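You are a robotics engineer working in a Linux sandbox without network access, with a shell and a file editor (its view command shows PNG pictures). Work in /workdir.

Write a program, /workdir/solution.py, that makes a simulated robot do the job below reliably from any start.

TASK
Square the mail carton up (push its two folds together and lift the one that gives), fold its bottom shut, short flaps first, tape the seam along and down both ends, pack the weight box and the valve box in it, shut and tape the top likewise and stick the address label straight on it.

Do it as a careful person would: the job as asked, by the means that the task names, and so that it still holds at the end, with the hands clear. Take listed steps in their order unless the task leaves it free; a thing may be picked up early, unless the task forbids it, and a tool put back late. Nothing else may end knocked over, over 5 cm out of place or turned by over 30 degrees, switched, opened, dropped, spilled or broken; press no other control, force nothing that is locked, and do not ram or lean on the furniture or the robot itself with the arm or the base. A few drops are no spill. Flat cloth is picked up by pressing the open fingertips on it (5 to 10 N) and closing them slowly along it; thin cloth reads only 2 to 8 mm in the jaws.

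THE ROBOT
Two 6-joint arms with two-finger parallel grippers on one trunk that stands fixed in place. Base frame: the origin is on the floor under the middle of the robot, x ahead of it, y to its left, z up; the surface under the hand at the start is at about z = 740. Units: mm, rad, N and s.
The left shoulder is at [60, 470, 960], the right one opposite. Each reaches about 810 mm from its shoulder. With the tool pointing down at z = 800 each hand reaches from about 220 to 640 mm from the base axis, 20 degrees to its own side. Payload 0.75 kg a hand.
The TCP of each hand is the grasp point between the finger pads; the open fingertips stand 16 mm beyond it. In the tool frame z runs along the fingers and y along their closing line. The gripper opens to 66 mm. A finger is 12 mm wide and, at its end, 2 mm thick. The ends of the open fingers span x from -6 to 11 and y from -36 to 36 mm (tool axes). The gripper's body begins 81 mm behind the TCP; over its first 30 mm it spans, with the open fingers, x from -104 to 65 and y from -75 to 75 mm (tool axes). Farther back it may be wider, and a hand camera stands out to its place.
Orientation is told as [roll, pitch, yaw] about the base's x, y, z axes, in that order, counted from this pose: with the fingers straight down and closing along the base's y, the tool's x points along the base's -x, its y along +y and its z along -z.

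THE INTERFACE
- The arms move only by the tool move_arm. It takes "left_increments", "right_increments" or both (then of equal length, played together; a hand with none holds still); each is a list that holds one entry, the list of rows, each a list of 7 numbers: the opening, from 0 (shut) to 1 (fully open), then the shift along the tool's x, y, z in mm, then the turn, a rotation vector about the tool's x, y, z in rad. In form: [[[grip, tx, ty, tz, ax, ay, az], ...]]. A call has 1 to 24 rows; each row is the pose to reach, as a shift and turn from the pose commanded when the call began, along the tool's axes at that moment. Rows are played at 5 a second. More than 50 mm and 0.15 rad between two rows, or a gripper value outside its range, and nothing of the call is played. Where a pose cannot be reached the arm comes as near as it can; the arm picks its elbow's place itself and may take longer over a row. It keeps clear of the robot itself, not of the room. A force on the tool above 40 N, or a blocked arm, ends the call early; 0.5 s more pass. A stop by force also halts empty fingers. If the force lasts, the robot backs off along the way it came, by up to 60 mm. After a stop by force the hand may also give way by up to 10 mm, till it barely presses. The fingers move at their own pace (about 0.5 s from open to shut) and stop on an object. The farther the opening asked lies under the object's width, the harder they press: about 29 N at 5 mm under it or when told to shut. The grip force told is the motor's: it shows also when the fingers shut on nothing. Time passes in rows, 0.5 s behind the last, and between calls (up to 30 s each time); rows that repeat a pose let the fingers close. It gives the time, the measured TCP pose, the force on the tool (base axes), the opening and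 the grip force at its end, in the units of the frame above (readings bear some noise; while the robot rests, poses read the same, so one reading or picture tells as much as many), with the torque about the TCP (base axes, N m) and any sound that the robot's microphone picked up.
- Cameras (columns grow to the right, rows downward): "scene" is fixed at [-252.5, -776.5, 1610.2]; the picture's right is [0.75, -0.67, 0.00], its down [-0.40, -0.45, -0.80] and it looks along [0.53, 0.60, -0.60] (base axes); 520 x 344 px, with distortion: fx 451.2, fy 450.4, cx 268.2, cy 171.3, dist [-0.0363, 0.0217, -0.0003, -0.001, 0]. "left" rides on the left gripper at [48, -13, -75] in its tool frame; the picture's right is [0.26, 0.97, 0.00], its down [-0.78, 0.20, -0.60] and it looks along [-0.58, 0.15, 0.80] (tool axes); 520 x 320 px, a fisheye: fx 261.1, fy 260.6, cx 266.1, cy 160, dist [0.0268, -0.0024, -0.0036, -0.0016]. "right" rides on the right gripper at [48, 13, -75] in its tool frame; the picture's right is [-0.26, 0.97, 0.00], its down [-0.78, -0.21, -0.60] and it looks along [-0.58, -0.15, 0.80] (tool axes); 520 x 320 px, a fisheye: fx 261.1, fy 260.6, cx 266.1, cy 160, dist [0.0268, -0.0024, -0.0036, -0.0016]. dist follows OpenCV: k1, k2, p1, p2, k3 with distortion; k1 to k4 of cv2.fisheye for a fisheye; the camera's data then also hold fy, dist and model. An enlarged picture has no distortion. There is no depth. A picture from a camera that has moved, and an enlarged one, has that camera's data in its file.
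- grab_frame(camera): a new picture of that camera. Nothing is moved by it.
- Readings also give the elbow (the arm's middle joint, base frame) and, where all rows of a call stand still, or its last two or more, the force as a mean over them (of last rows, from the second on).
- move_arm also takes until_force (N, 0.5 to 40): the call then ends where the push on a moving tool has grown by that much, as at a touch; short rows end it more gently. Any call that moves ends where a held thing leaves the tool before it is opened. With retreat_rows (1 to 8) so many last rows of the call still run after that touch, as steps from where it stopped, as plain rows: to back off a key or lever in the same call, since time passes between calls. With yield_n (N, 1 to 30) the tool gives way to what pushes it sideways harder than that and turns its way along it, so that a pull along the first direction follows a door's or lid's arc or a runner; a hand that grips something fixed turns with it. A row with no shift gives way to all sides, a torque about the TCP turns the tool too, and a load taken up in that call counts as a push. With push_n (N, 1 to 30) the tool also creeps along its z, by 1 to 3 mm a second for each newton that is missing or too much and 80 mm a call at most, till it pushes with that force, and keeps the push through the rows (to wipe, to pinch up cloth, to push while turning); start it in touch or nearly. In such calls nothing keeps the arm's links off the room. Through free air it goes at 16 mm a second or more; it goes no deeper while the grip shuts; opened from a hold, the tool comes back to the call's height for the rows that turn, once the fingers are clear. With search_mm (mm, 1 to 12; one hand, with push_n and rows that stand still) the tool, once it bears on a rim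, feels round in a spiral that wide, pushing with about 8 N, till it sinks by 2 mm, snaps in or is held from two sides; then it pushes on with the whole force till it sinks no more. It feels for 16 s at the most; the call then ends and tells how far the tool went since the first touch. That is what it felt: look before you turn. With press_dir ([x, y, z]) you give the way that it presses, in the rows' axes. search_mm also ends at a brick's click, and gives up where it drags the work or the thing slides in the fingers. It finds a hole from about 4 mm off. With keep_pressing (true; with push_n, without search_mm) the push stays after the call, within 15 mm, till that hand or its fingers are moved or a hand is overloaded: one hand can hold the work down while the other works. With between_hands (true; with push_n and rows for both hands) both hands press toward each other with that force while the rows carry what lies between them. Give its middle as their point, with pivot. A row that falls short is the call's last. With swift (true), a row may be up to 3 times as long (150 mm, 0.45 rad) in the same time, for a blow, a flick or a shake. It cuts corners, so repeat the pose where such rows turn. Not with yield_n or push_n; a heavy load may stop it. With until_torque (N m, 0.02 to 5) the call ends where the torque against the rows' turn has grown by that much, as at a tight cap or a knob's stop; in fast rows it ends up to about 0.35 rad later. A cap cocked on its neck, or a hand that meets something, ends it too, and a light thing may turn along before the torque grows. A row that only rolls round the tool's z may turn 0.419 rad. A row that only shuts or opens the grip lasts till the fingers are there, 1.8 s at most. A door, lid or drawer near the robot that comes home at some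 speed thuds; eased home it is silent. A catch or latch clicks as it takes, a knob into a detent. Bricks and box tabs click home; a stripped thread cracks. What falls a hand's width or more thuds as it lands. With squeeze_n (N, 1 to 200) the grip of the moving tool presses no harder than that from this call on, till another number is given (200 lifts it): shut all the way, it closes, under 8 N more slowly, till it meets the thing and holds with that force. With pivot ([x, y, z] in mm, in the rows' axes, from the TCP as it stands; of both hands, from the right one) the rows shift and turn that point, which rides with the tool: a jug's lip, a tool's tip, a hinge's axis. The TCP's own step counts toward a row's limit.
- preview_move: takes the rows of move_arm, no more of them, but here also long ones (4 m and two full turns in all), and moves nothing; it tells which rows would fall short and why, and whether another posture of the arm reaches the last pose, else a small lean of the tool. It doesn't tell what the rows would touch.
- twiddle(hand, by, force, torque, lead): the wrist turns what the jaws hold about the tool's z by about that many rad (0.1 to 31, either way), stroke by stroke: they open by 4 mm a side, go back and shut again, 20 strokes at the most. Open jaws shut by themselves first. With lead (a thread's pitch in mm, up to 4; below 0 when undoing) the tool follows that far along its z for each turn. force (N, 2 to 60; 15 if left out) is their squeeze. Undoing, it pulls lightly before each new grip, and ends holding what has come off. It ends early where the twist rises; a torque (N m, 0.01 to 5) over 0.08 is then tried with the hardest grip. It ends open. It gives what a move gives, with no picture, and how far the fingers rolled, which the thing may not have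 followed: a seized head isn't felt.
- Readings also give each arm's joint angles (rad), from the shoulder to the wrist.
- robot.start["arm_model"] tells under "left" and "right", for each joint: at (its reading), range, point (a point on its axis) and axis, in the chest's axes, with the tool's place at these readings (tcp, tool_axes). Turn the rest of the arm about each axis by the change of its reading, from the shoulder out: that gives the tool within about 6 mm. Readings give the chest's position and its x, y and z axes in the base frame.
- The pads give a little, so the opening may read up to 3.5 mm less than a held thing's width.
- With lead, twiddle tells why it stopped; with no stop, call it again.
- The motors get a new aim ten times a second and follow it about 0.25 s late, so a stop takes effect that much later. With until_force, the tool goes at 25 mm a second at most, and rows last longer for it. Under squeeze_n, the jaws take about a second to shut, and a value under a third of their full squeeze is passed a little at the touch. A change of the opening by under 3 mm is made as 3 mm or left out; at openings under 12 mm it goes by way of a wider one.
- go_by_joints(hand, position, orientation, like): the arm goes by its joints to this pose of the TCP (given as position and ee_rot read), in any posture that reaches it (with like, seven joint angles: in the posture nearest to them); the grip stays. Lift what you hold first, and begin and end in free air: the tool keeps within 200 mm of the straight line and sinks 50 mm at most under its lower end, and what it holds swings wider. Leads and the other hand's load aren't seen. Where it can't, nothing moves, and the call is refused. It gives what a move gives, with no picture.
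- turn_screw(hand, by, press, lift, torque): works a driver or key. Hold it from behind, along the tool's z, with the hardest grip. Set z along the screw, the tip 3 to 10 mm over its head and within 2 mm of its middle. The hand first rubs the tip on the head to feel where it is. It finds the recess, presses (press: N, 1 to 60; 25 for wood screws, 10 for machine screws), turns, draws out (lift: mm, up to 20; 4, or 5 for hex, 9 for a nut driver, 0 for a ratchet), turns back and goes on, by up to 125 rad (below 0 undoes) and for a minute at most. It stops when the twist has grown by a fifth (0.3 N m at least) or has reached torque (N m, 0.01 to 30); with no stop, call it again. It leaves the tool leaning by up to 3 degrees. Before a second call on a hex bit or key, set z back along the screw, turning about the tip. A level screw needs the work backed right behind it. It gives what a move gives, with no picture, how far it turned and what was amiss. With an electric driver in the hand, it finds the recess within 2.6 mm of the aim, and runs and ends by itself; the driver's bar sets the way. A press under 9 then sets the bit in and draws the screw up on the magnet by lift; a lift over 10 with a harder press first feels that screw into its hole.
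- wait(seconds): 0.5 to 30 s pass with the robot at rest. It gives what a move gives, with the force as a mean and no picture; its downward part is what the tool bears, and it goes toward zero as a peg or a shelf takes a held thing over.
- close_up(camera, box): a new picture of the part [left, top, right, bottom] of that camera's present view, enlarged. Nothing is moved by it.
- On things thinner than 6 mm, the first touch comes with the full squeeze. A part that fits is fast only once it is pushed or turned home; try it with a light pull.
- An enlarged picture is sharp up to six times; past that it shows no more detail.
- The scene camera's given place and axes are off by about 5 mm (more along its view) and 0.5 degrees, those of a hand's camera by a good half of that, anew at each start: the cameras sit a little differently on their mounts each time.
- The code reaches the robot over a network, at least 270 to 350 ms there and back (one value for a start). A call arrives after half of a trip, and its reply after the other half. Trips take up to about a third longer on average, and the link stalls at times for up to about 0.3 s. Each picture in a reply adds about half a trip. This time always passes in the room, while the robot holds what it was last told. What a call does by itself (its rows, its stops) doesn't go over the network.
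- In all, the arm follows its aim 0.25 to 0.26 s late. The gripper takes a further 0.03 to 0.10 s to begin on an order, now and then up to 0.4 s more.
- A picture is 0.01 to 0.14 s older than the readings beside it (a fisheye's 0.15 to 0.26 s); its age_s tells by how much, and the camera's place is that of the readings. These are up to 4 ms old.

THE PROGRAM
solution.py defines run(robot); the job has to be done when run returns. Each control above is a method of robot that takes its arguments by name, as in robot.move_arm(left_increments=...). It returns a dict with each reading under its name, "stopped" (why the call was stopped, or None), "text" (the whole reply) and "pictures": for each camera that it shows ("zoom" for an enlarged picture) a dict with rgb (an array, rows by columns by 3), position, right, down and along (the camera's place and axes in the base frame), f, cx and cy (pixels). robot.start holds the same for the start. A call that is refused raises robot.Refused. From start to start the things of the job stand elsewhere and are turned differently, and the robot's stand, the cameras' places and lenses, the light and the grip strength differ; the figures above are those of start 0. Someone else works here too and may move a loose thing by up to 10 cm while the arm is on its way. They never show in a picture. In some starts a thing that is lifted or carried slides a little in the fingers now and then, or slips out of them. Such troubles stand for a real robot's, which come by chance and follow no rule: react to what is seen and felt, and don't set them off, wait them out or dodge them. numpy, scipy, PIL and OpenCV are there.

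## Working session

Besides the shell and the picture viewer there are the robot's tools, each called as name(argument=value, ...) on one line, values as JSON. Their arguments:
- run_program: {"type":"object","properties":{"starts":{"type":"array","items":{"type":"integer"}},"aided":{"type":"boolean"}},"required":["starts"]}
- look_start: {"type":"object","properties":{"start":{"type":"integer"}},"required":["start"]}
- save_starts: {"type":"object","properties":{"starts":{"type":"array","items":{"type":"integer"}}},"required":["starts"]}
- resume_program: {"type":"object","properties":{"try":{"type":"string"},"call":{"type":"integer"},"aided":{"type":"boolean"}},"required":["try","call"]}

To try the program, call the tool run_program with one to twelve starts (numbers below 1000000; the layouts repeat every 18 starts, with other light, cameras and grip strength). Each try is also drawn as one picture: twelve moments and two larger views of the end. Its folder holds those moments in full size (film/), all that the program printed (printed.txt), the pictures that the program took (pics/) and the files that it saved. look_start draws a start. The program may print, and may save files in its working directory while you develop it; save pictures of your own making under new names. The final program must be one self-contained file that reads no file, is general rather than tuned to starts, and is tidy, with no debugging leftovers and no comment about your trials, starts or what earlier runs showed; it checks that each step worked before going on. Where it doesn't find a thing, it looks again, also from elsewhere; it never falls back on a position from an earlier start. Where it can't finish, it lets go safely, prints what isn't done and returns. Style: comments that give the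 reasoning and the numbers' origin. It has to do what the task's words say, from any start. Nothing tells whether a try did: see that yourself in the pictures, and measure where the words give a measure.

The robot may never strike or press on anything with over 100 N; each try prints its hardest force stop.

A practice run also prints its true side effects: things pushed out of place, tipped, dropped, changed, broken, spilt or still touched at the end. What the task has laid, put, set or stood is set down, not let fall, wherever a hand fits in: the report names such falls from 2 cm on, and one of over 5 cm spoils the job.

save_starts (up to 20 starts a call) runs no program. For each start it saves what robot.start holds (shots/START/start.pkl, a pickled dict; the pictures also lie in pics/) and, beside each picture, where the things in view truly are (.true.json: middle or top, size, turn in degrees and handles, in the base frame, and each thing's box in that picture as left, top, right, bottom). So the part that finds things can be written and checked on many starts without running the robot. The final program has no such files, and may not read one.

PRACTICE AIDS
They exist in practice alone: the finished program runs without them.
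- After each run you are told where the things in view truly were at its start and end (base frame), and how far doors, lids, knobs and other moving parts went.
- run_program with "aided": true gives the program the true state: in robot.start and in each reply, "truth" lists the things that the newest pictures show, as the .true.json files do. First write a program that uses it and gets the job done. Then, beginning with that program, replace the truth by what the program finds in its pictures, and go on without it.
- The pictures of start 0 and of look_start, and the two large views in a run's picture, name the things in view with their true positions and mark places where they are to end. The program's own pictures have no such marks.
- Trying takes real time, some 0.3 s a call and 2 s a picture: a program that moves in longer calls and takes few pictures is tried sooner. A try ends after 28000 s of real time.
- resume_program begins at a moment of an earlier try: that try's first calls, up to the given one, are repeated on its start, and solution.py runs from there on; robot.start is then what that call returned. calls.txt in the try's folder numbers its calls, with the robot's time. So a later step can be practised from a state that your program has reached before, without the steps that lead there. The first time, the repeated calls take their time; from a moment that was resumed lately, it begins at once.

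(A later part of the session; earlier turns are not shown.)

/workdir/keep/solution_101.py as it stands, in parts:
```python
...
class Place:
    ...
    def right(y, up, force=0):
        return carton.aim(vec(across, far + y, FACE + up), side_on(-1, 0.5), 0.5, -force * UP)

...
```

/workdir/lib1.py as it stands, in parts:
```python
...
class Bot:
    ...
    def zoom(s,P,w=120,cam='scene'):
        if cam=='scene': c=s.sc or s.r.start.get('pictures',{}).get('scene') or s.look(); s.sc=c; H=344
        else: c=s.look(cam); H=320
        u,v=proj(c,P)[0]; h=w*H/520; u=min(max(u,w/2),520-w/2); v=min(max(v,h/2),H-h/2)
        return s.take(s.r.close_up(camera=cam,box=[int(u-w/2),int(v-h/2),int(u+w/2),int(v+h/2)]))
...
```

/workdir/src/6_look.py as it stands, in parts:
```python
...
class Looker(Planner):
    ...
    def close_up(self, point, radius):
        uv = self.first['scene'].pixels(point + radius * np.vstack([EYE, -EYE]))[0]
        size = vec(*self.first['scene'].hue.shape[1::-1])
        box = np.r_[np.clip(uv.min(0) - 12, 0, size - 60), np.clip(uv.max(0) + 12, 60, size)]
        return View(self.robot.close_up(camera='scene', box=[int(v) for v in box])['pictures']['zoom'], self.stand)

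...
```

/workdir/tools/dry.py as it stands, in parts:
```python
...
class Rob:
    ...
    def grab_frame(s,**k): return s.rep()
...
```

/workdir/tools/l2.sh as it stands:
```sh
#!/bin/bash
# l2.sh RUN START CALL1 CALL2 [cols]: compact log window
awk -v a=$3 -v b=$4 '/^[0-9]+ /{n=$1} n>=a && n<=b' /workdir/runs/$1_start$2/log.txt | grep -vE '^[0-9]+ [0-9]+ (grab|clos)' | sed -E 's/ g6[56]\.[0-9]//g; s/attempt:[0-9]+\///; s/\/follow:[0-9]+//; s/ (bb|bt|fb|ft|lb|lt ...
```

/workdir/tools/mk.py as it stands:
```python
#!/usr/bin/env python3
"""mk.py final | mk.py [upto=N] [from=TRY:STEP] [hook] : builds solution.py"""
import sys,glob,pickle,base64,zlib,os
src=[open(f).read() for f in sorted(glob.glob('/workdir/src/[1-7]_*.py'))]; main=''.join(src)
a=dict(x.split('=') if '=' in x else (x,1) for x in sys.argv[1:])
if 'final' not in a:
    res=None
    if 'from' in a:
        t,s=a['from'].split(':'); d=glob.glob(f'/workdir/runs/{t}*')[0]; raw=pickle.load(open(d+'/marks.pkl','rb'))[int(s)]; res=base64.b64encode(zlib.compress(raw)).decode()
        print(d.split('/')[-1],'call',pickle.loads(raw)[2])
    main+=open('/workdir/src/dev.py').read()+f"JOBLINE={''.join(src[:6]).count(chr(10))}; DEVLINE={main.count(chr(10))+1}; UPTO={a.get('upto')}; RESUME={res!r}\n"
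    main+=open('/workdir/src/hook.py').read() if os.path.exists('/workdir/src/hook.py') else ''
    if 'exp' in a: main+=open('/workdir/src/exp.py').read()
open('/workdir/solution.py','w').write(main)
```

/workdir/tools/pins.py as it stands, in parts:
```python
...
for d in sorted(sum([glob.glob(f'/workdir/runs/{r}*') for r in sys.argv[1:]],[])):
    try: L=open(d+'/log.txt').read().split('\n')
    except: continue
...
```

View /tmp/m.png

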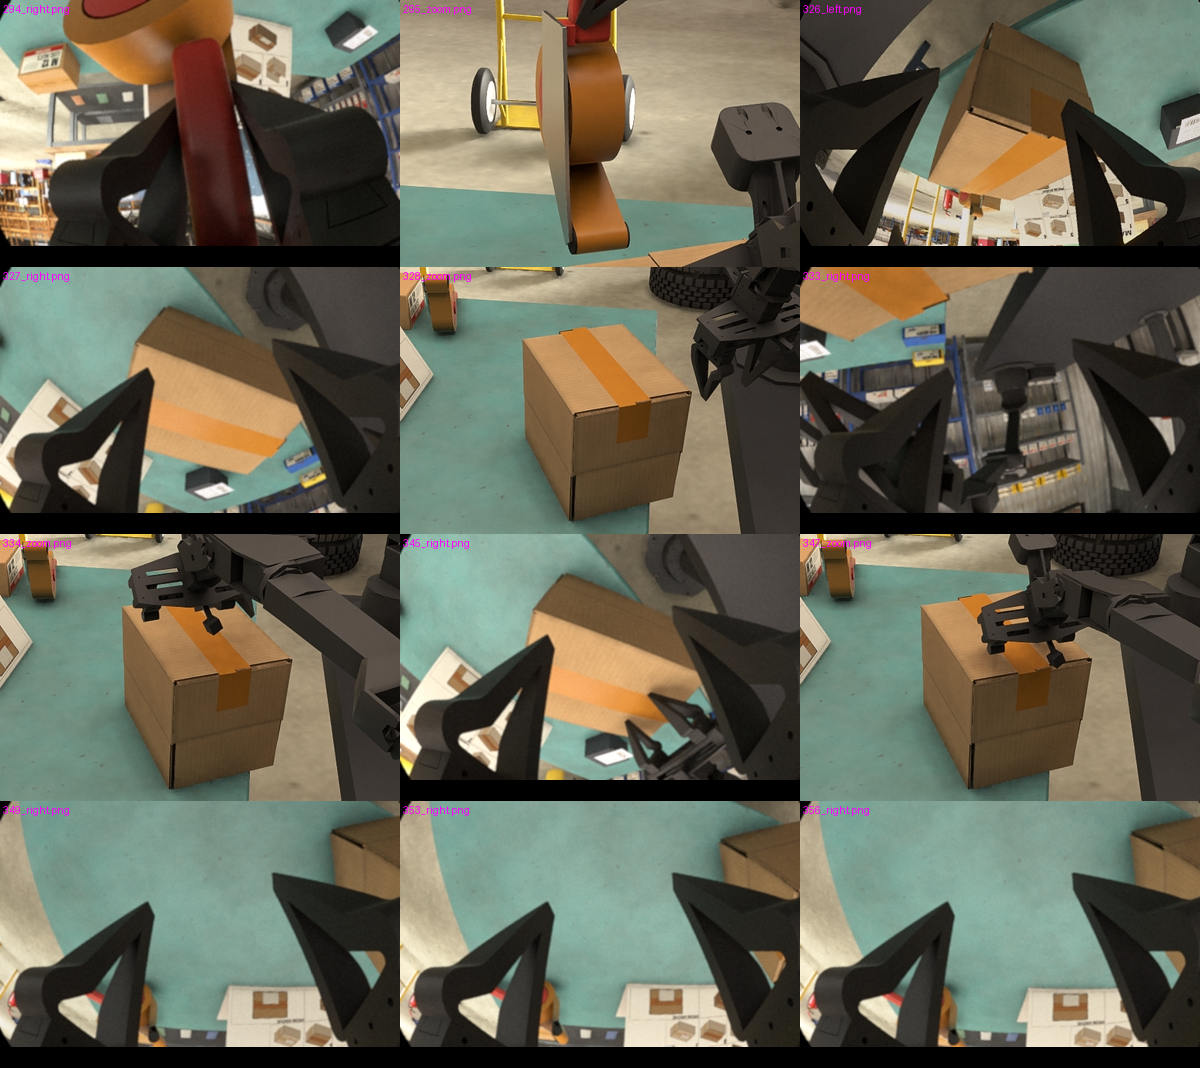

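```bash
cd /workdir; cmp solution.py keep/solution_101.py && python3 tools/mk.py upto=7; sed -n 1,200p src/6_look.py
```

```text
# ---------------------------------------------------------------------------- the looking

# Postures to survey the table from. Two of each arm look along its own side. The others are spread
# so that their pictures of the flat carton fix the arm's offsets to about 1.5 mm at the fingertips.
SURVEY = {
    'left': [(-0.08, -0.03, 1.66, -0.6, 1.52, -1.55), (-0.67, 0.19, 1.37, -0.51, 1.26, -2.08),
             (-0.96, 0.65, 1.15, -0.33, 0.49, -1.96), (-1.3, 0.66, 0.83, 0.32, 1.83, -1.08),
             (-1.46, 0.78, 1.06, 0.94, 1.06, 0.06), (-1.16, -0.15, 2.29, 0.59, 0.54, -0.83),
             (-0.51, 0.43, 1.68, -0.98, 1.27, -0.19), (-0.82, 0.79, 0.95, -0.75, 1.56, 1.01),
             (-0.78, 0.22, 2.02, -1.25, 0.48, 1.38)],
    'right': [(-0.55, -0.79, 2.49, 0.64, 0.98, -2.17), (0.4, 0.35, 1.75, 0.75, 1.72, -1.4),
              (1.18, 0.47, 1.37, -0.57, 1.35, -0.66), (1.39, -0.2, 2.41, -1.25, 0.89, -1.99),
              (0.78, 0.4, 1.54, -0.43, 1.66, 1.2), (-0.11, 0.12, 2.0, 0.2, 1.52, -0.02),
              (-0.52, -0.52, 2.38, 1.01, 1.27, 0.62), (-0.07, -0.1, 1.74, 0.59, 1.6, 1.42),
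              (-0.61, 0.22, 1.33, 0.49, 1.95, 0.99)]}
ANYWHERE = vec(50, 50, 0.3)       # spread of a pose that the pictures alone are to settle
SEEN = {'carton': flat, 'weight box': partial(box_seen, 'weight box'), 'valve box': partial(box_seen, 'valve box'),
        'label': label, 'tape gun': gun}


class Looker(Planner):
    """Finds the things and keeps their poses in self.x."""

    def __init__(self, robot):
        super().__init__(robot)
        self.stand = Stand()
        self.first = {name: View(picture, self.arms.get(name, self.stand))
                      for name, picture in robot.start['pictures'].items()}
        self.x = {}
        self.views = []           # those of the last look
        self.height = None        # of the carton's middle, once it stands
        self.gun_side = 1         # the side that the tape gun lies on
        self.tries = 0            # how often the present step has failed

    def view(self, camera):
        picture = self.take(self.robot.grab_frame(camera=camera))['pictures'][camera]
        return View(picture, self.arms.get(camera, self.stand))

    def close_up(self, point, radius):
        uv = self.first['scene'].pixels(point + radius * np.vstack([EYE, -EYE]))[0]
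        size = vec(*self.first['scene'].hue.shape[1::-1])
        box = np.r_[np.clip(uv.min(0) - 12, 0, size - 60), np.clip(uv.max(0) + 12, 60, size)]
        return View(self.robot.close_up(camera='scene', box=[int(v) for v in box])['pictures']['zoom'], self.stand)

    def model(self, name):
        if name == 'carton':
            return partial(standing, height=self.height) if self.height else lying
        return partial(gun, side=self.gun_side) if name == 'tape gun' else SEEN[name]

    def place(self, name, x):
        self.x[name] = x = vec(*x)
        if name == 'carton':
            self.things[name] = solid(self.model(name)(x), x[2])
        elif name == 'tape gun':
            self.things[name] = gun(x, GUN_BULK, self.gun_side)
        else:
            self.things[name] = box(name, x) if name in BOXES else feeder(x)

    def survey(self):
        for name in SIDE:
            self.swing(name, [REST[name]], 1)
        views = [self.view('scene')]
        for name, postures in SURVEY.items():
            for q in postures:
                self.swing(name, [vec(*q) + (0.06 * self.tries, 0, 0, 0, 0, 0)], 1)
                views.append(self.view(name))
            self.swing(name, [REST[name]], 1)
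        self.calibrate(views + [self.view('scene')])

    def calibrate(self, views):
        """Fits the offsets of arms and cameras together with the things, and maps the table."""
        change = np.linalg.norm(cv2.GaussianBlur(views[0].hue - views[-1].hue, (0, 0), 1.5), axis=2)
        change[cv2.dilate(np.uint8(views[0].dark | views[-1].dark), np.ones((7, 7))) > 0] = 0      # the arms
        check(cv2.erode(np.uint8(change > 0.15), np.ones((3, 3))).sum() < 400, 'something moved during the survey')
        x = {}

        def together(start, gates):
            def model(v):
                self.left.cal, self.right.cal, self.stand.cal = np.split(v[:36], (15, 30))
                return [SEEN[name](pose) for name, pose in zip(x, v[36:].reshape(-1, 3))]

            poses = np.concatenate(list(x.values()))
            spread = np.r_[Arm.SPREAD, Arm.SPREAD, Stand.SPREAD, np.tile(ANYWHERE, len(x))]
            found = fit(views, model, np.r_[np.zeros(36), poses], spread, np.r_[start, poses], gates)
            x.update(zip(list(x), found.x[36:].reshape(-1, 3)))
            check(found.points > 1500 and found.wrong < 0.06, 'the pictures of the table disagree')
            return found.x[:36]

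        self.left.cal, self.right.cal, self.stand.cal = np.split(np.zeros(36), (15, 30))
        x['carton'] = search(views, flat, np.arange(-0.8, 1, 0.08), around(vec(420, -100), 300))
        offsets = together(np.zeros(36), (40, 30, 24, 16, 10, 6, 4, 3, 3))
        beside = (depth(footprint(flat(x['carton']), PLAN[0, 0], PLAN.shape[:2])) < -15) & (PLAN[..., 0] < 720)
        left = PLAN[..., 1] > x['carton'][1]
        half_turn = np.arange(-1.5, 1.6, 0.1)
        for name in ('weight box', 'valve box', 'label', 'tape gun'):
            start = search(views, SEEN[name], half_turn, beside & (~left if name == 'tape gun' else left))
            found = find(views, SEEN[name], [start], ANYWHERE)
            check(sure(found), f'the {name} is not to be seen')
            x[name] = found.x
        together(offsets, (6, 4, 3, 3))
        for name, pose in x.items():
            self.place(name, np.r_[pose, 0.035] if name == 'carton' else pose)
        # The table is where two views show it or a known thing lies; behind that stands the easel.
        known = np.any([footprint(body, PLAN[0, 0], PLAN.shape[:2]) for body in self.things.values()], 0)
        seen = np.uint8((votes(views, 'table', TABLE) >= 2) | known)
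        seen = filled(cv2.morphologyEx(seen, cv2.MORPH_CLOSE, np.ones((9, 9)), borderValue=0))
        self.table = depth(seen)
        self.tall = -depth(~seen & (PLAN[..., 0] > 560))

    def outlook(self, name, point, away, bearing=None):
        """Brings a hand's camera to look down at a point from `away` mm; each new try, from elsewhere."""
        arm, lens = self.arms[name], self.first[name]
        bearing = np.arctan2(*(point - arm.shoulder)[1::-1]) if bearing is None else bearing
        obstacles = self.obstacles(other=name)

        def aim(option):
            R = rz(bearing + option[0]) @ ry(-option[1]) @ DOWN
            return Aim(point - R @ (lens.origin + away * lens.axes[:, 2]), R, 1)

        wanted = 0.5 * np.sin(2.1 * self.tries)
        option, room = best(product(np.arange(-5, 6) * 0.25, (-0.15, 0, 0.15, 0.3, 0.45, 0.6)),
                            lambda option, floor: self.rehearse(name, [aim(option)], obstacles, None, floor)[0],
                            lambda option: 4 * abs(option[0] - wanted) + 6 * abs(option[1]))
        if room > 5:
            self.travel(name, aim(option))

    def locate(self, name, hands, guesses=(), wider=0):
        """Fits a thing, about where it was, to new pictures from the hands and the scene camera."""
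        x = self.x[name]
        point, radius = bounds(self.model(name)(x))
        self.views = [self.view(hand_name) for hand_name in hands] + [self.close_up(point, radius + 60 + wider)]
        spread = np.r_[ANYWHERE, (0.06, 0.1, 0.4, 0.4) if self.height else (0.4,)][:len(x)]
        found = find(self.views, self.model(name), [x, *guesses], spread, wider)
        if name == 'tape gun':    # if it has slipped from the hand, it may lie on either side
            other = find(self.views, partial(gun, side=-self.gun_side), [x], spread, wider)
            if sure(other) and merit(other) > 1.15 * merit(found):
                self.gun_side, found = -self.gun_side, other
        return found

    def look(self, name, *hands, stay=()):
        """Finds a thing anew, from outlooks of some hands and from where others `stay`.

        If it is not there, they look farther afield, and then closely at the likeliest place.
        """
        for wider in (0, 250, 0):
            x = self.x[name]
            point, radius = bounds(self.model(name)(x))
            for hand_name in hands:
                self.outlook(hand_name, point, 200 + max(radius, 0.6 * wider))
            # Card springs back by more or less than expected, so several angles are tried.
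            guesses = {3: [], 4: [np.r_[x[:3], a] for a in (0.035, 0.5, 1, 1.5)],
                       7: [np.r_[x[:5], a, a] for a in (-0.4, 0, 0.9, 1.55)]}[len(x)]
            found = self.locate(name, hands + stay, guesses, wider)
            if sure(found) or wider and found.points > 20 and found.wrong < 0.12:
                self.place(name, found.x)
                if not wider:
                    return self.x[name]
        raise Trouble(f'the {name} is not to be seen')

    def glance(self, name, *hands):
        """A last look from where the hands are, since someone may have moved the thing.

        Such pictures may show little of it, so they count as far as they are sure: against 1.5 mm
        and 1 degree for what was known before.
        """
        x, found = self.x[name], self.locate(name, hands)
        change = found.x - x
        check(found.points > 25 and found.wrong < 0.4, f'the {name} is not to be seen')
        if (np.abs(change) - 3 * found.sigma > np.r_[10, 10, 0.1, [np.inf] * (len(x) - 3)]).any():
            self.place(name, found.x)
            raise Trouble(f'the {name} has moved')
        self.place(name, x + change / (1 + (found.sigma / np.r_[1.5, 1.5, [0.017] * (len(x) - 2)]) ** 2))
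        return self.x[name]

    def lies_inside(self, name):
        """Whether a box's colour shows in the open carton. Its top covers 0.12 or more of the places tested."""
        carton = Place(self.x['carton'], TABLE + 60)
        self.outlook('right', carton.p, 300)
        view = self.view('right')
        places = np.array([carton.at(x, y, 0) for x, y in product(range(-70, 71, 10), range(-90, 91, 10))])
        return view.sample(view.mask[BOXES[name][0]], places).mean() > 0.04

    def tape_lies(self):
        """Whether the strip is unbroken along the seam and for 50 mm down each end wall."""
        carton = Place(self.x['carton'], self.height)
        for name, side in SIDE.items():
            self.outlook(name, carton.at(0, side * END, FACE), 240, self.x['carton'][2] - side * np.pi / 2)
        carton = Place(self.look('carton', stay=tuple(SIDE)), self.height)
        seam = [carton.at(0, y, FACE) for y in np.arange(8 - END, END - 8)]
        walls = [tape_shade(view, [carton.at(0, side * END, FACE - z) for z in range(8, 53)], carton)
                 for view, side in zip(self.views, SIDE.values())]
        # On a wall, the other strip may leave but 4 mm of a gap to be seen.
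        return (unbroken(np.fmin(*(tape_shade(view, seam, carton) for view in self.views[:2])), 8)
                and all(unbroken(shade, 2) for shade in walls))


def tape_shade(view, line, carton):
    """By how much the log ratio of blue to green on a line differs from that of the card beside it.

    Tape gives -0.16 or less. Where a hand hides the card, there is no number.
```

run_program(starts=[160], aided=true)

```text
start 160: the program ran to its end; ended at 693 s after 284 calls; force stops 0; side effects: none; picture: runs/102_start160/film.png
truly, at the start (base frame, mm): mail carton middle [447.0, -146.0, 742.0], turned -59.0 degrees; weight box middle [490.0, 116.0, 758.0], turned 75.0 degrees; mail carton inside top [409.0, -169.0, 828.0], turned -59.0 degrees; valve box middle [373.0, 102.0, 760.0], turned -76.0 degrees; address label middle [654.0, 144.0, 815.0], turned -92.0 degrees; mail carton back bottom flap middle [454.0, -340.0, 752.0], turned to 0.0 degrees (shut 90.0, open 0.0); mail carton front bottom flap middle [367.0, -194.0, 742.0], turned to 0.0 degrees (shut 90.0, open 0.0); mail carton left bottom flap middle [352.0, -162.0, 749.0], turned to 0.0 degrees (shut 90.0, open 0.0); mail carton back wall middle [535.0, -292.0, 752.0], turned to 178.0 degrees (shut 90.0, open 0.0); mail carton left wall middle [429.0, -116.0, 749.0], turned to 2.0 degrees (shut 90.0, open 0.0); mail carton back top flap middle [615.0, -243.0, 752.0], turned to 0.0 degrees (shut 90.0, open 0.0); mail carton front top flap middle [528.0, -98.0, 742.0], turned to 0.0 degrees (shut 90.0, open 0.0); mail carton left top flap middle [506.0, -70.0, 749.0], turned to 0.0 degrees (shut 90.0, open 0.0); red tape gun middle [571.0, -545.0, 769.0],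 turned -13.0 degrees; label feeder middle [680.0, 143.0, 777.0], turned -92.0 degrees
truly, at the end (base frame, mm): mail carton middle [316.0, -257.0, 876.0], turned -62.0 degrees; weight box middle [362.0, 277.0, 758.0], turned 0.0 degrees; mail carton inside top [392.0, -216.0, 921.0], turned -62.0 degrees; valve box middle [373.0, 453.0, 760.0], turned 0.0 degrees; address label middle [654.0, 144.0, 815.0], turned -92.0 degrees; mail carton left bottom flap middle [356.0, -147.0, 920.0], turned to 93.9 degrees (shut 90.0, open 0.0); mail carton left wall middle [336.0, -109.0, 876.0], turned to 89.5 degrees (shut 90.0, open 0.0); mail carton right bottom flap middle [430.0, -286.0, 920.0], turned to 94.8 degrees (shut 90.0, open 0.0); mail carton right wall middle [450.0, -324.0, 876.0], turned to 89.5 degrees (shut 90.0, open 0.0); mail carton front bottom flap middle [354.0, -237.0, 927.0], turned to 90.5 degrees (shut 90.0, open 0.0); mail carton back bottom flap middle [432.0, -197.0, 927.0], turned to 90.5 degrees (shut 90.0, open 0.0); mail carton left top flap middle [336.0, -109.0, 787.0], turned to -0.0 degrees (shut 90.0, open 0.0); mail carton right top flap middle [450.0, -324.0, 787.0], turned to 0.0 degrees (shut 90.0, open 0.0); mail carton back wall middle [470.0, -177.0, 876.0], turned to 90.5 degrees (shut 90.0, open 0.0); mail carton front top flap middle [317.0, -256.0, 783.0], turned to 1.4 degrees (shut 90.0, open 0.0); mail carton back top flap middle [470.0, -176.0, 783.0], turned to -0.8 degrees (shut 90.0, open 0.0)
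truly, parts that move: mail carton back bottom flap turns from 90 (shut) to 0 (open) degrees: 0 at the start, -1 to 90.5 on the way, 90.5 at the end; mail carton front bottom flap turns from 90 (shut) to 0 (open) degrees: 0 at the start, -1 to 90.6 on the way, 90.5 at the end; mail carton left bottom flap turns from 90 (shut) to 0 (open) degrees: 0 at the start, 0 to 147.4 on the way, 93.9 at the end; mail carton back wall turns from 90 (shut) to 0 (open) degrees: 178 at the start, 45 to 178 on the way, 90.5 at the end; mail carton left wall turns from 90 (shut) to 0 (open) degrees: 2 at the start, 2 to 135 on the way, 89.5 at the end; mail carton back top flap turns from 90 (shut) to 0 (open) degrees: 0 at the start, -3.7 to 1.2 on the way, -0.8 at the end; mail carton front top flap turns from 90 (shut) to 0 (open) degrees: 0 at the start, 0 to 5.7 on the way, 1.4 at the end; mail carton left top flap turns from 90 (shut) to 0 (open) degrees: 0 at the start, 0 to 0 on the way, -0 at the end
```

```bash
cd /workdir; cp keep/solution_101.py /tmp/final.py; cat runs/102_start160/printed.txt; tools/l2.sh 102 160 232 290 260
```

```text
bash: tools/l2.sh: Permission denied
```

View /workdir/runs/102_start160/film.png

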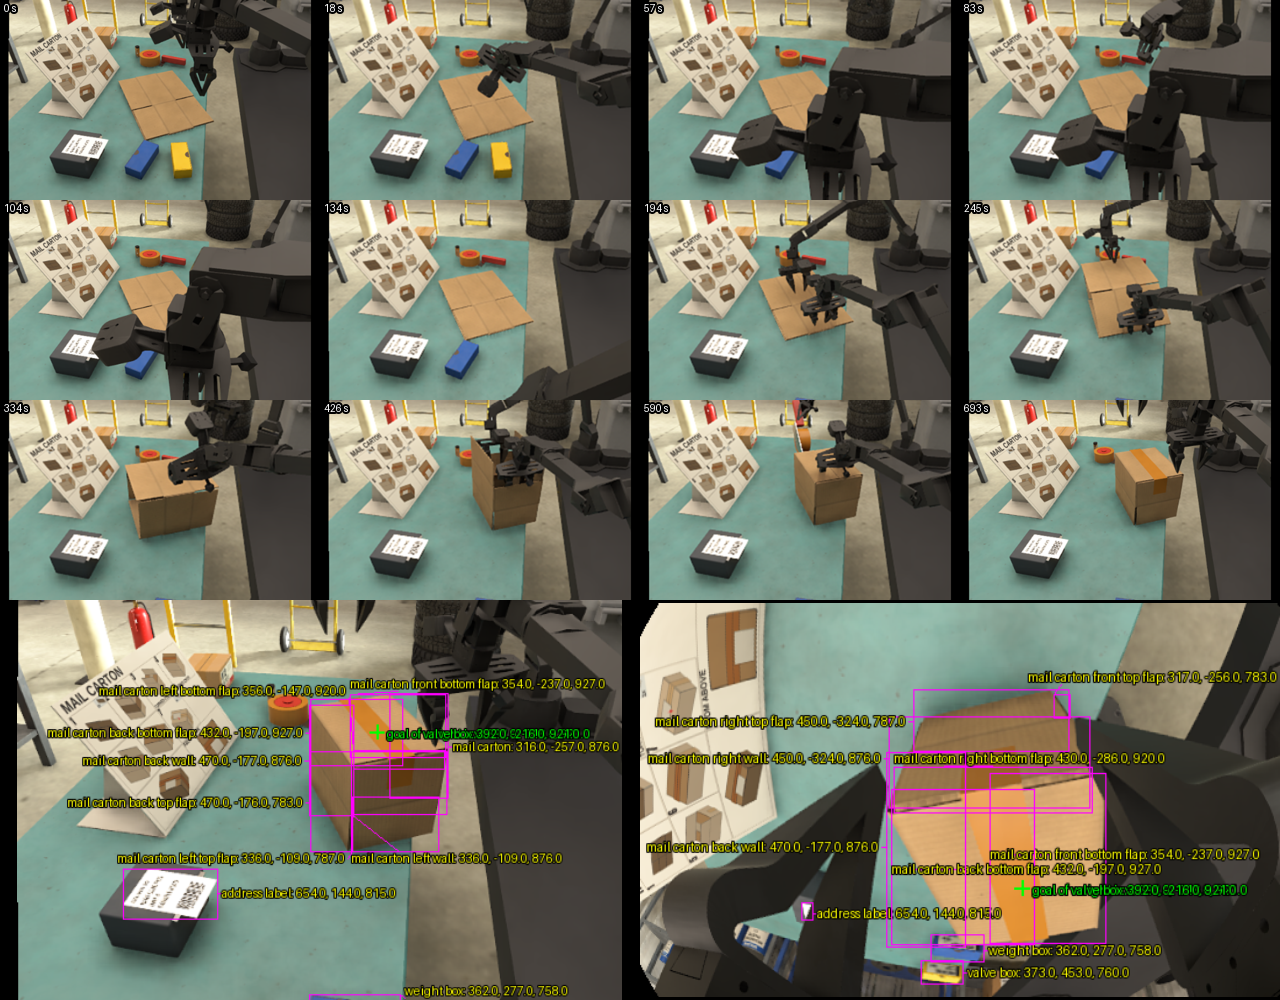

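```bash
cd /workdir; bash tools/l2.sh 102 160 262 290 230; cat > solution.py <<'E'
def run(robot):
    print(robot.start['stopped']); print(robot.start['text'][:1500])
    for c in ('scene','right'):
        r=robot.grab_frame(camera=c)
        print([t for t in r.get('truth',[]) if 'gun' in str(t)])
    robot.close_up(camera='scene', box=[130,0,330,140])
E
```

```text
262 619 tape:510 l[436 -122 941] e[1 -1 2] F[18 -18 30] g0.0
263 624 tape:511 r[376 -177 1144] e[1 -3 7] F[-2 -6 6] g21.7 heard: rip
264 630 tape:511 r[321 -76 1120] e[1 -2 0] F[0 -10 2] g22.8 heard: rip, rip
265 635 tape:511 r[282 -7 1096] e[-1 -2 -1] F[-1 -15 2] g22.9 heard: rip, rip, rip
266 640 tape:511 r[253 41 1060] e[-4 -1 -3] F[0 -19 -8] g21.7
267 642 tape:511 r[251 43 1046] e[-4 -1 -2] F[0 19 -3] g21.7
268 644 tape:511 r[263 30 1051] e[2 -4 -7] F[-3 25 -2] g22.8 heard: rip
269 646 seal:530/tape:515 r[266 29 1014] e[3 -2 -3] F[-2 9 0] g22.8 heard: rip
270 652 tape:516 r[296 -33 1104] e[-3 2 -4] F[2 14 0] g22.1 heard: snap
271 655 tape:516 r[317 -75 1185] e[-4 1 -3] F[1 1 -10] g21.9
272 661 tape:518 l[428 -107 963] e[1 -1 -9] F[11 -13 -2] g0.1 r[430 -276 1205] e[-2 1 0] F[7 4 2] g21.8
273 664 tape:518 l[422 -96 990] e[3 -1 -9] F[11 -12 -1] g0.1 r[483 -374 1207] e[-2 0 2] F[-8 -1 -12] g21.8
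274 670 seal:535/lay_gun:446 r[556 -558 957] e[2 -1 -3] F[2 1 0] g21.6
275 672 seal:535/lay_gun:446 r[549 -566 917] e[3 0 -4] F[1 2 -1] g21.6
276 676 lay_gun:447 r[552 -564 797] e[6 3 1] F[-12 2 0] g21.8
277 678 seal:535/lay_gun:449 r[552 -564 773] e[6 3 -1] F[2 -1 2] g21.9
278 680 lay_gun:450/leave_gun:456 r[552 -564 772] e[6 3 -2] F[4 -1 3] g60.0
279 683 lay_gun:450/leave_gun:457 r[552 -564 882] e[6 3 1] F[-1 0 -5] g60.0
280 688 seal:536 l[265 -26 1026] e[1 -2 -6] F[6 -16 5]
281 691 seal:536 r[481 -409 1050] e[4 3 2] F[2 0 -4]
@ look carton [393 -216 28 0 90 91 91] err [0.2 0.7 -0.2] n461 w0.00 s0.4 | K[393 -217 876] y28 t90 bb90 fb90 lb94 lw90 rb95
@ tape lies True
===== END
```

resume_program(try="101_start160", call=273, aided=true)

```text
start 160: the program ran to its end; ended at 676 s after 3 calls; force stops 0; side effects: none; picture: runs/103_start160/film.png
truly, at the start (base frame, mm): mail carton middle [447.0, -146.0, 742.0], turned -59.0 degrees; weight box middle [490.0, 116.0, 758.0], turned 75.0 degrees; mail carton inside top [409.0, -169.0, 828.0], turned -59.0 degrees; valve box middle [373.0, 102.0, 760.0], turned -76.0 degrees; address label middle [654.0, 144.0, 815.0], turned -92.0 degrees; mail carton back bottom flap middle [454.0, -340.0, 752.0], turned to 0.0 degrees (shut 90.0, open 0.0); mail carton front bottom flap middle [367.0, -194.0, 742.0], turned to 0.0 degrees (shut 90.0, open 0.0); mail carton left bottom flap middle [352.0, -162.0, 749.0], turned to 0.0 degrees (shut 90.0, open 0.0); mail carton back wall middle [535.0, -292.0, 752.0], turned to 178.0 degrees (shut 90.0, open 0.0); mail carton left wall middle [429.0, -116.0, 749.0], turned to 2.0 degrees (shut 90.0, open 0.0); mail carton back top flap middle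 [615.0, -243.0, 752.0], turned to 0.0 degrees (shut 90.0, open 0.0); mail carton front top flap middle [528.0, -98.0, 742.0], turned to 0.0 degrees (shut 90.0, open 0.0); mail carton left top flap middle [506.0, -70.0, 749.0], turned to 0.0 degrees (shut 90.0, open 0.0); red tape gun middle [571.0, -545.0, 769.0], turned -13.0 degrees; label feeder middle [680.0, 143.0, 777.0], turned -92.0 degrees
truly, at the end (base frame, mm): mail carton middle [317.0, -261.0, 876.0], turned -63.0 degrees; weight box middle [361.0, 274.0, 758.0], turned 1.0 degrees; mail carton inside top [395.0, -222.0, 921.0], turned -63.0 degrees; valve box middle [363.0, 454.0, 760.0], turned 0.0 degrees; address label middle [654.0, 144.0, 815.0], turned -92.0 degrees; mail carton left bottom flap middle [359.0, -148.0, 923.0], turned to 90.8 degrees (shut 90.0, open 0.0); mail carton back bottom flap middle [431.0, -197.0, 927.0], turned to 90.3 degrees (shut 90.0, open 0.0); mail carton left wall middle [338.0, -111.0, 876.0], turned to 92.0 degrees (shut 90.0, open 0.0); mail carton back wall middle [469.0, -177.0, 876.0], turned to 88.0 degrees (shut 90.0, open 0.0); mail carton front bottom flap middle [356.0, -242.0, 927.0], turned to 90.3 degrees (shut 90.0, open 0.0); mail carton right bottom flap middle [428.0, -290.0, 921.0], turned to 93.2 degrees (shut 90.0, open 0.0); mail carton left top flap middle [338.0, -111.0, 787.0], turned to -0.0 degrees (shut 90.0, open 0.0); mail carton back top flap middle [469.0, -177.0, 783.0], turned to -0.1 degrees (shut 90.0, open 0.0); mail carton right wall middle [449.0, -328.0, 876.0], turned to 92.0 degrees (shut 90.0, open 0.0); mail carton right top flap middle [449.0, -328.0, 787.0], turned to 0.0 degrees (shut 90.0, open 0.0); label feeder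 middle [680.0, 143.0, 777.0], turned -92.0 degrees
truly, parts that move: mail carton back bottom flap turns from 90 (shut) to 0 (open) degrees: 0 at the start, -0.1 to 90.3 on the way, 90.3 at the end; mail carton front bottom flap turns from 90 (shut) to 0 (open) degrees: 0 at the start, 0 to 90.4 on the way, 90.3 at the end; mail carton left bottom flap turns from 90 (shut) to 0 (open) degrees: 0 at the start, 0 to 147 on the way, 90.8 at the end; mail carton back wall turns from 90 (shut) to 0 (open) degrees: 178 at the start, 45.1 to 178 on the way, 88 at the end; mail carton left wall turns from 90 (shut) to 0 (open) degrees: 2 at the start, 2 to 134.9 on the way, 92 at the end; mail carton back top flap turns from 90 (shut) to 0 (open) degrees: 0 at the start, -0.3 to 3.1 on the way, -0.1 at the end; mail carton front top flap turns from 90 (shut) to 0 (open) degrees: 0 at the start, 0 to 3.9 on the way, 2.1 at the end; mail carton left top flap turns from 90 (shut) to 0 (open) degrees: 0 at the start, 0 to 0 on the way, -0 at the end
stopped in row 12 (right hand): the held thing left the tool; the commanded pose is now the measured one
clock: 673.8
left_position: [422.5, -97.6, 996.1]
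left_ee_rot: [-0.91, -0.595, -0.466]
left_wrist_force: [-0.1, -0.9, -0.2]
left_wrist_torque: [-0.06, 0.04, 0.04]
left_finger_gap: 0.0
left_grasp_force: 25.5
left_joint angles: [0.817, 0.742, 0.0, 0.976, 0.981, 0.848, -0.41]
left_elbow: [229.1, 289.9, 1141.1]
right_position: [546.6, -481.7, 1084.0]
right_ee_rot: [-0.679, -0.145, 1.246]
right_wrist_force: [1.3, 0.5, 1.0]
right_wrist_torque: [-0.02, 0.25, -0.03]
right_finger_gap: 0.0
right_grasp_force: 26.0
right_joint angles: [0.019, 0.005, 0.0, 1.639, -0.145, 0.819, -1.114]
right_elbow: [121.0, -468.9, 1260.0]
right joints allow a turn about the tool's z of: [4.189, -1.92]
chest position: [0.2, -0.1, 959.9]
chest axes: [[1.0, 0.0, 0.0], [0.0, 1.0, 0.0], [0.0, 0.0, 1.0]]
heard: thud
stopped in row 12 (right hand): the held thing left the tool; the commanded pose is now the measured one
[{'name': 'red tape gun', 'centre': [806.0, -736.0, 789.0], 'size': [307.0, 125.0, 58.0], 'yaw': 102.0, 'tilt': 90, 'foot_top_z': [676.0, 903.0], 'handles': [[825.0, -828.0, 772.0]]}]
[]
```

resume_program(try="101_start160", call=272, aided=true)

```text
start 160: the program ran to its end; ended at 671 s after 3 calls; force stops 0; side effects: mo gun is still touched; picture: runs/104_start160/film.png
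truly, at the start (base frame, mm): mail carton middle [447.0, -146.0, 742.0], turned -59.0 degrees; weight box middle [490.0, 116.0, 758.0], turned 75.0 degrees; mail carton inside top [409.0, -169.0, 828.0], turned -59.0 degrees; valve box middle [373.0, 102.0, 760.0], turned -76.0 degrees; address label middle [654.0, 144.0, 815.0], turned -92.0 degrees; mail carton back bottom flap middle [454.0, -340.0, 752.0], turned to 0.0 degrees (shut 90.0, open 0.0); mail carton front bottom flap middle [367.0, -194.0, 742.0], turned to 0.0 degrees (shut 90.0, open 0.0); mail carton left bottom flap middle [352.0, -162.0, 749.0], turned to 0.0 degrees (shut 90.0, open 0.0); mail carton back wall middle [535.0, -292.0, 752.0], turned to 178.0 degrees (shut 90.0, open 0.0); mail carton left wall middle [429.0, -116.0, 749.0], turned to 2.0 degrees (shut 90.0, open 0.0); mail carton back top flap middle [615.0, -243.0, 752.0], turned to 0.0 degrees (shut 90.0, open 0.0); mail carton front top flap middle [528.0, -98.0, 742.0], turned to 0.0 degrees (shut 90.0, open 0.0); mail carton left top flap middle [506.0, -70.0, 749.0], turned to 0.0 degrees (shut 90.0, open 0.0); red tape gun middle [571.0, -545.0, 769.0], turned -13.0 degrees; label feeder middle [680.0, 143.0, 777.0], turned -92.0 degrees
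truly, at the end (base frame, mm): mail carton middle [317.0, -261.0, 876.0], turned -63.0 degrees; weight box middle [361.0, 274.0, 758.0], turned 1.0 degrees; valve box middle [363.0, 454.0, 760.0], turned 0.0 degrees; address label middle [654.0, 144.0, 815.0], turned -92.0 degrees; red tape gun middle [487.0, -393.0, 1147.0], turned 85.0 degrees; mail carton left bottom flap middle [359.0, -148.0, 923.0], turned to 90.8 degrees (shut 90.0, open 0.0); mail carton back bottom flap middle [431.0, -197.0, 927.0], turned to 90.3 degrees (shut 90.0, open 0.0); mail carton left wall middle [338.0, -111.0, 876.0], turned to 92.0 degrees (shut 90.0, open 0.0); mail carton back wall middle [469.0, -177.0, 876.0], turned to 88.0 degrees (shut 90.0, open 0.0); mail carton front bottom flap middle [356.0, -242.0, 927.0], turned to 90.3 degrees (shut 90.0, open 0.0); mail carton left top flap middle [338.0, -111.0, 787.0], turned to -0.0 degrees (shut 90.0, open 0.0); mail carton back top flap middle [469.0, -177.0, 783.0], turned to -0.1 degrees (shut 90.0, open 0.0); mail carton right wall middle [449.0, -328.0, 876.0], turned to 92.0 degrees (shut 90.0, open 0.0); mail carton right top flap middle [449.0, -328.0, 787.0], turned to 0.0 degrees (shut 90.0, open 0.0); label feeder middle [680.0, 143.0, 777.0], turned -92.0 degrees
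truly, parts that move: mail carton back bottom flap turns from 90 (shut) to 0 (open) degrees: 0 at the start, -0.1 to 90.3 on the way, 90.3 at the end; mail carton front bottom flap turns from 90 (shut) to 0 (open) degrees: 0 at the start, 0 to 90.4 on the way, 90.3 at the end; mail carton left bottom flap turns from 90 (shut) to 0 (open) degrees: 0 at the start, 0 to 147 on the way, 90.8 at the end; mail carton back wall turns from 90 (shut) to 0 (open) degrees: 178 at the start, 45.1 to 178 on the way, 88 at the end; mail carton left wall turns from 90 (shut) to 0 (open) degrees: 2 at the start, 2 to 134.9 on the way, 92 at the end; mail carton back top flap turns from 90 (shut) to 0 (open) degrees: 0 at the start, -0.3 to 3.1 on the way, -0.1 at the end; mail carton front top flap turns from 90 (shut) to 0 (open) degrees: 0 at the start, 0 to 3.9 on the way, 2.1 at the end; mail carton left top flap turns from 90 (shut) to 0 (open) degrees: 0 at the start, 0 to 0 on the way, -0 at the end
None
clock: 669.7
left_position: [422.4, -97.7, 996.3]
left_ee_rot: [-0.911, -0.595, -0.466]
left_wrist_force: [10.0, -12.3, -1.2]
left_wrist_torque: [-0.13, -0.08, 0.2]
left_finger_gap: 0.0
left_grasp_force: 25.5
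left_joint angles: [0.817, 0.742, 0.0, 0.974, 0.983, 0.848, -0.41]
left_elbow: [229.1, 289.9, 1141.1]
right_position: [482.8, -377.7, 1201.7]
right_ee_rot: [0.017, -0.719, 0.436]
right_wrist_force: [-8.8, -0.2, -12.5]
right_wrist_torque: [0.07, -0.19, -0.09]
right_finger_gap: 21.8
right_grasp_force: 33.0
right_joint angles: [0.11, -0.133, 0.0, 1.41, 0.25, 1.187, -0.347]
right_elbow: [79.0, -467.9, 1265.0]
left joints allow a turn about the tool's z of: [2.618, -3.316]
right joints allow a turn about the tool's z of: [3.316, -2.618]
chest position: [0.3, -0.2, 959.9]
chest axes: [[1.0, 0.0, -0.0001], [0.0, 1.0, 0.0001], [0.0001, -0.0001, 1.0]]
[{'name': 'red tape gun', 'centre': [487.0, -393.0, 1147.0], 'size': [307.0, 125.0, 58.0], 'yaw': 84.0, 'tilt': 92, 'foot_top_z': [990.0, 1305.0], 'handles': [[478.0, -384.0, 1242.0]]}]
[{'name': 'red tape gun', 'centre': [487.0, -393.0, 1147.0], 'size': [307.0, 125.0, 58.0], 'yaw': 85.0, 'tilt': 92, 'foot_top_z': [990.0, 1305.0], 'handles': [[478.0, -384.0, 1242.0]]}]
```

```bash
cd /workdir; cp keep/solution_101.py solution.py; ls runs/104_start160/pics runs/103_start160/pics; python3 - <<'E'
from PIL import Image
import glob
fs=['runs/101_start160/pics/294_right.png']+sorted(glob.glob('runs/104_start160/pics/*right.png'))[-1:]+sorted(glob.glob('runs/104_start160/pics/*zoom.png'))[-1:]+sorted(glob.glob('runs/103_start160/pics/*zoom.png'))[-1:]
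im=Image.new('RGB',(1040,700))
for i,f in enumerate(fs):
    a=Image.open(f); a.thumbnail((520,350)); im.paste(a,(520*(i%2),350*(i//2)))
im.save('/tmp/m.png')
E
grep -l "left the tool" runs/*/log.txt | while read f; do grep -H "left the tool" $f | sed -E 's/runs\///; s/\/log.txt//; s/ FAR q[^|]*(STOPPED)/ \1/' | cut -c1-200; done | tail -50
```

```text
runs/103_start160/pics:
321_scene.json
321_scene.png
322_right.json
322_right.png
323_zoom.json
323_zoom.png

runs/104_start160/pics:
320_scene.json
320_scene.png
321_right.json
321_right.png
322_zoom.json
322_zoom.png
074_start3:209 558 take_gun:331/follow:27 r[321 -578 911] e[0 0 0] F[-1 1 -1] g0.0 STOPPED stopped in row 20 (right hand): the held thing left the tool; the commanded pose is now th | K[399 -231 875] 
082_start31:213 501 take_gun:366/follow:31 r[319 -512 820] e[0 0 0] F[-3 0 0] g0.0 STOPPED stopped in row 8 (right hand): the held thing left the tool; the commanded pose is now the | C[425, -175, 742
083_start40:833 1808 take_gun:366/follow:31 r[436 -531 815] e[0 0 0] F[0 0 1] g0.0 STOPPED stopped in row 7 (right hand): the held thing left the tool; the commanded pose is now the
083_start52:620 1366 take_gun:366/follow:31 r[574 -570 848] e[0 0 0] F[3 0 1] g0.0 STOPPED stopped in row 12 (right hand): the held thing left the tool; the commanded pose is now th
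084_start40:864 1998 take_gun:371/follow:31 r[439 -532 815] e[0 0 0] F[2 0 1] g0.0 STOPPED stopped in row 8 (right hand): the held thing left the tool; the commanded pose is now the
085_start44:217 555 take_gun:371/follow:31 r[411 -629 891] e[0 0 0] F[-1 0 0] g0.0 STOPPED stopped in row 18 (right hand): the held thing left the tool; the commanded pose is now th | K[403 -208 876] 
085_start47:482 1114 take_gun:371/follow:31 r[414 -606 921] e[0 0 0] F[1 -2 0] g0.6 STOPPED stopped in row 21 (right hand): the held thing left the tool; the commanded pose is now th | K[402 -212 876]
085_start50:659 1448 put_back:586/lay_gun:384 r[501 -543 1025] e[0 0 0] F[-1 0 -1] g0.0 heard: snap, thud STOPPED stopped in row 17 (right hand): the held thing left the tool; the commanded pose is no
086_start40:262 593 take_gun:371/follow:31 r[423 -554 875] e[0 0 0] F[-1 1 -1] g0.0 STOPPED stopped in row 16 (right hand): the held thing left the tool; the commanded pose is now th | K[409 -200 876]
086_start44:499 1161 take_gun:371/follow:31 r[416 -626 898] e[0 0 0] F[0 1 0] g0.0 STOPPED stopped in row 19 (right hand): the held thing left the tool; the commanded pose is now th | K[397 -198 792] 
086_start50:319 755 take_gun:371/follow:31 r[411 -565 822] e[0 0 0] F[0 -1 0] g0.0 STOPPED stopped in row 8 (right hand): the held thing left the tool; the commanded pose is now the
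086_start50:533 1187 take_gun:371/follow:31 r[399 -582 912] e[0 0 0] F[0 2 -1] g0.0 STOPPED stopped in row 20 (right hand): the held thing left the tool; the commanded pose is now th | K[397 -196 792]
086_start54:289 682 seal:456/tape:436 r[542 -439 1124] e[0 0 0] F[-3 -1 -3] g0.0 heard: thud STOPPED stopped in row 20 (right hand): the held thing left the tool; the commanded pose is now th
088_start68:257 613 take_gun:377/follow:32 r[494 -498 818] e[0 0 0] F[-2 2 0] g0.0 STOPPED stopped in row 8 (right hand): the held thing left the tool; the commanded pose is now the | K[401 -211 876] 
088_start69:280 685 tape:452/follow:32 l[449 -91 940] e[0 0 0] F[9 -7 2] g0.0 r[372 -131 1198] e[0 0 0] F[-2 -2 -5] g21.8 ROLL[18 121 127] ax[2 -3] est[5 114 128] STOPPED stopped in row 8 (left hand):
088_start85:72 171 carry:111/follow:32 l[266 172 797] e[0 0 0] F[-1 1 0] g20.2 STOPPED stopped in row 7 (left hand): the held thing left the tool; the commanded pose is now the
089_start82:94 229 take_gun:377/follow:32 r[384 -637 817] e[0 0 0] F[-1 0 0] g0.0 STOPPED stopped in row 8 (right hand): the held thing left the tool; the commanded pose is now the
089_start85:294 778 lay_gun:391/follow:32 r[326 -532 922] e[0 0 0] F[0 1 -1] g0.0 STOPPED stopped in row 1 (right hand): the held thing left the tool; the commanded pose is now the
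089_start85:790 1956 take_gun:377/follow:32 r[406 -453 838] e[0 0 0] F[0 -2 0] g0.0 STOPPED stopped in row 10 (right hand): the held thing left the tool; the commanded pose is now th
090_start103:323 813 take_gun:370/follow:31 r[330 -533 843] e[0 0 0] F[0 0 0] g0.0 STOPPED stopped in row 11 (right hand): the held thing left the tool; the commanded pose is now th
090_start78:237 582 take_gun:370/follow:31 r[325 -688 850] e[0 0 0] F[0 -1 1] g0.0 STOPPED stopped in row 12 (right hand): the held thing left the tool; the commanded pose is now th | K[404 -209 876] 
090_start78:626 1488 seal:467/lay_gun:383 r[358 -669 935] e[0 0 0] F[1 -2 1] g0.0 heard: thud STOPPED stopped in row 8 (right hand): the held thing left the tool; the commanded pose is now the
090_start85:303 763 seal:462/tape:434 r[532 -445 1128] e[0 0 0] F[-4 1 -4] g0.0 heard: thud STOPPED stopped in row 18 (right hand): the held thing left the tool; the commanded pose is now th | K[412 -
091_start68:66 150 take_gun:400/follow:31 r[436 -464 819] e[0 0 0] F[2 0 2] g0.0 STOPPED stopped in row 8 (right hand): the held thing left the tool; the commanded pose is now the
094_start84:592 1338 lift_gun:391/follow:32 r[410 -577 877] e[0 0 0] F[0 -1 2] g0.0 STOPPED stopped in row 16 (right hand): the held thing left the tool; the commanded pose is now th | K[419 -200 792]
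096_start102:385 976 tape:504/follow:32 l[455 -114 934] e[0 0 0] F[-6 6 0] g0.0 r[360 -108 1185] e[0 0 0] F[-2 -4 -6] g22.1 ROLL[44 147 116] ax[2 -6] est[9 134 117] STOPPED stopped in row 4 (left hand
096_start102:488 1259 tape:504/follow:32 l[448 -113 932] e[0 0 0] F[-3 4 0] g0.0 r[351 -102 1179] e[0 0 0] F[2 3 2] g21.8 ROLL[20 142 114] ax[5 4] est[10 134 110] STOPPED stopped in row 4 (left hand):
096_start102:594 1536 tape:504/follow:32 l[446 -113 934] e[0 0 0] F[-4 4 0] g0.0 r[350 -108 1175] e[0 0 0] F[-2 -3 -5] g21.8 ROLL[10 133 103] ax[-1 2] est[2 129 106] STOPPED stopped in row 4 (left han
096_start102:702 1814 tape:504/follow:32 l[453 -116 935] e[0 0 0] F[-8 6 -1] g0.0 r[360 -110 1177] e[0 0 0] F[-2 -5 -7] g22.4 ROLL[35 146 109] ax[1 -3] est[6 130 110] STOPPED stopped in row 5 (left ha
097_start111:428 974 put_inside:163/follow:32 r[295 -11 899] e[0 0 0] F[1 2 2] g18.5 STOPPED stopped in row 10 (right hand): the held thing left the tool; the commanded pose is now th
098_start123:586 1319 lift_gun:403/follow:32 r[371 -598 823] e[0 0 0] F[3 -1 0] g0.0 STOPPED stopped in row 9 (right hand): the held thing left the tool; the commanded pose is now the | K[421 -199 792
099_start127:421 995 put_inside:163/follow:32 r[292 -3 875] e[0 0 0] F[-2 -4 -2] g12.8 STOPPED stopped in row 8 (right hand): the held thing left the tool; the commanded pose is now the
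099_start134:420 1024 take_box:71/follow:32 r[315 15 799] e[0 0 0] F[-2 -4 0] g15.1 STOPPED stopped in row 4 (right hand): the held thing left the tool; the commanded pose is now the
099_start134:649 1568 tape:510/follow:32 l[468 -86 803] e[0 0 0] F[-3 2 1] g0.0 STOPPED stopped in row 21 (left hand): the held thing left the tool; the commanded pose is now the | K[410 -199 792] y29
099_start134:650 1570 recover:695/back_out:660 r[456 -259 1047] e[0 0 0] F[1 2 1] g22.4 STOPPED stopped in row 1 (left hand): the held thing left the tool; the commanded pose is now the
099_start134:753 1829 tape:518/follow:32 l[479 -97 856] e[0 0 0] F[-6 4 0] g0.0 r[384 -112 1100] e[0 0 0] F[-5 -7 -8] g21.8 ROLL[12 120 114] ax[2 -1] est[3 116 113] STOPPED stopped in row 9 (left hand
099_start137:383 943 tape:518/follow:32 l[462 -112 944] e[0 0 0] F[7 -6 2] g0.0 r[374 -128 1191] e[0 0 0] F[-3 -4 -7] g21.8 ROLL[16 124 123] ax[2 -1] est[8 116 123] STOPPED stopped in row 7 (left hand
100_start154:282 682 lift_gun:404/follow:32 r[387 -658 861] e[0 0 0] F[2 0 0] g0.0 STOPPED stopped in row 13 (right hand): the held thing left the tool; the commanded pose is now th
100_start154:533 1243 put_inside:163/follow:32 r[286 -1 838] e[0 0 0] F[0 -1 1] g11.8 STOPPED stopped in row 4 (right hand): the held thing left the tool; the commanded pose is now the | K[409 -192 79
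```

View /tmp/m.png

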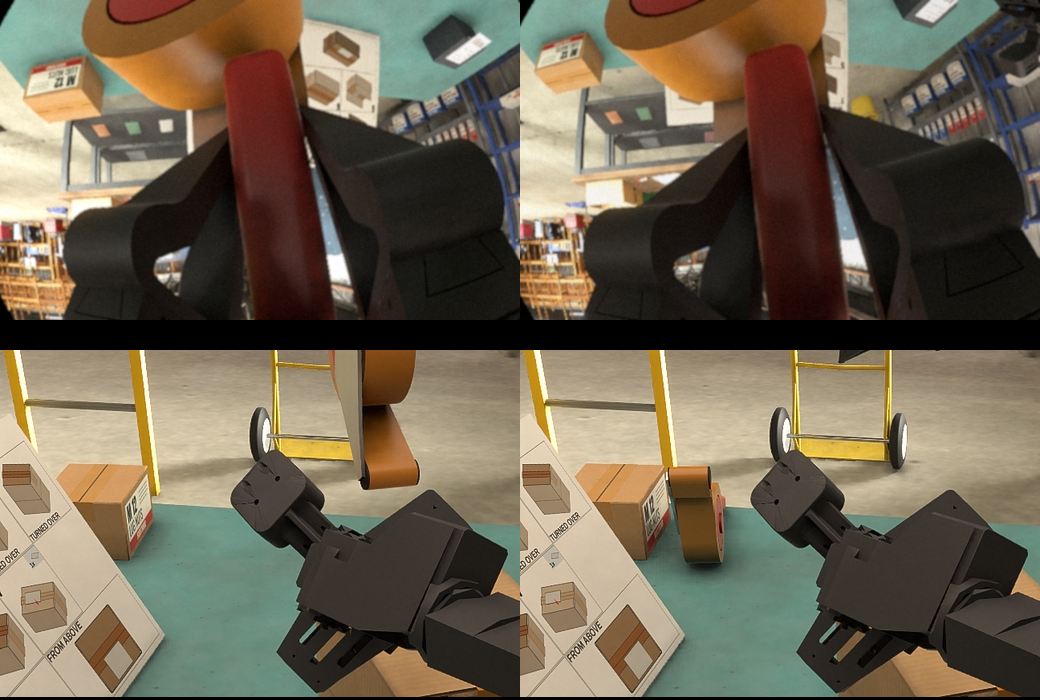

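```bash
cd /workdir; cmp solution.py keep/solution_101.py && echo final; cat > tools/ends.py <<'E'
import sys,glob
from PIL import Image,ImageDraw
run=sys.argv[1]; ds=sorted(glob.glob(f'/workdir/runs/{run}_start*'))
for k in range(0,len(ds),6):
    im=Image.new('RGB',(1260,6*260))
    for i,d in enumerate(ds[k:k+6]):
        for j,c in enumerate(('zoom','left','right')):
            a=Image.open(sorted(glob.glob(f'{d}/pics/*_{c}.png'),key=lambda f:int(f.split('/')[-1].split('_')[0]))[-1]); a.thumbnail((420,260)); im.paste(a,(420*j,260*i))
        ImageDraw.Draw(im).text((3,260*i+3),d.split('_')[-1],fill=(255,0,255))
    im.save(f'/tmp/e{k//6}.png')
E
python3 tools/ends.py 101
```

```text
final
```

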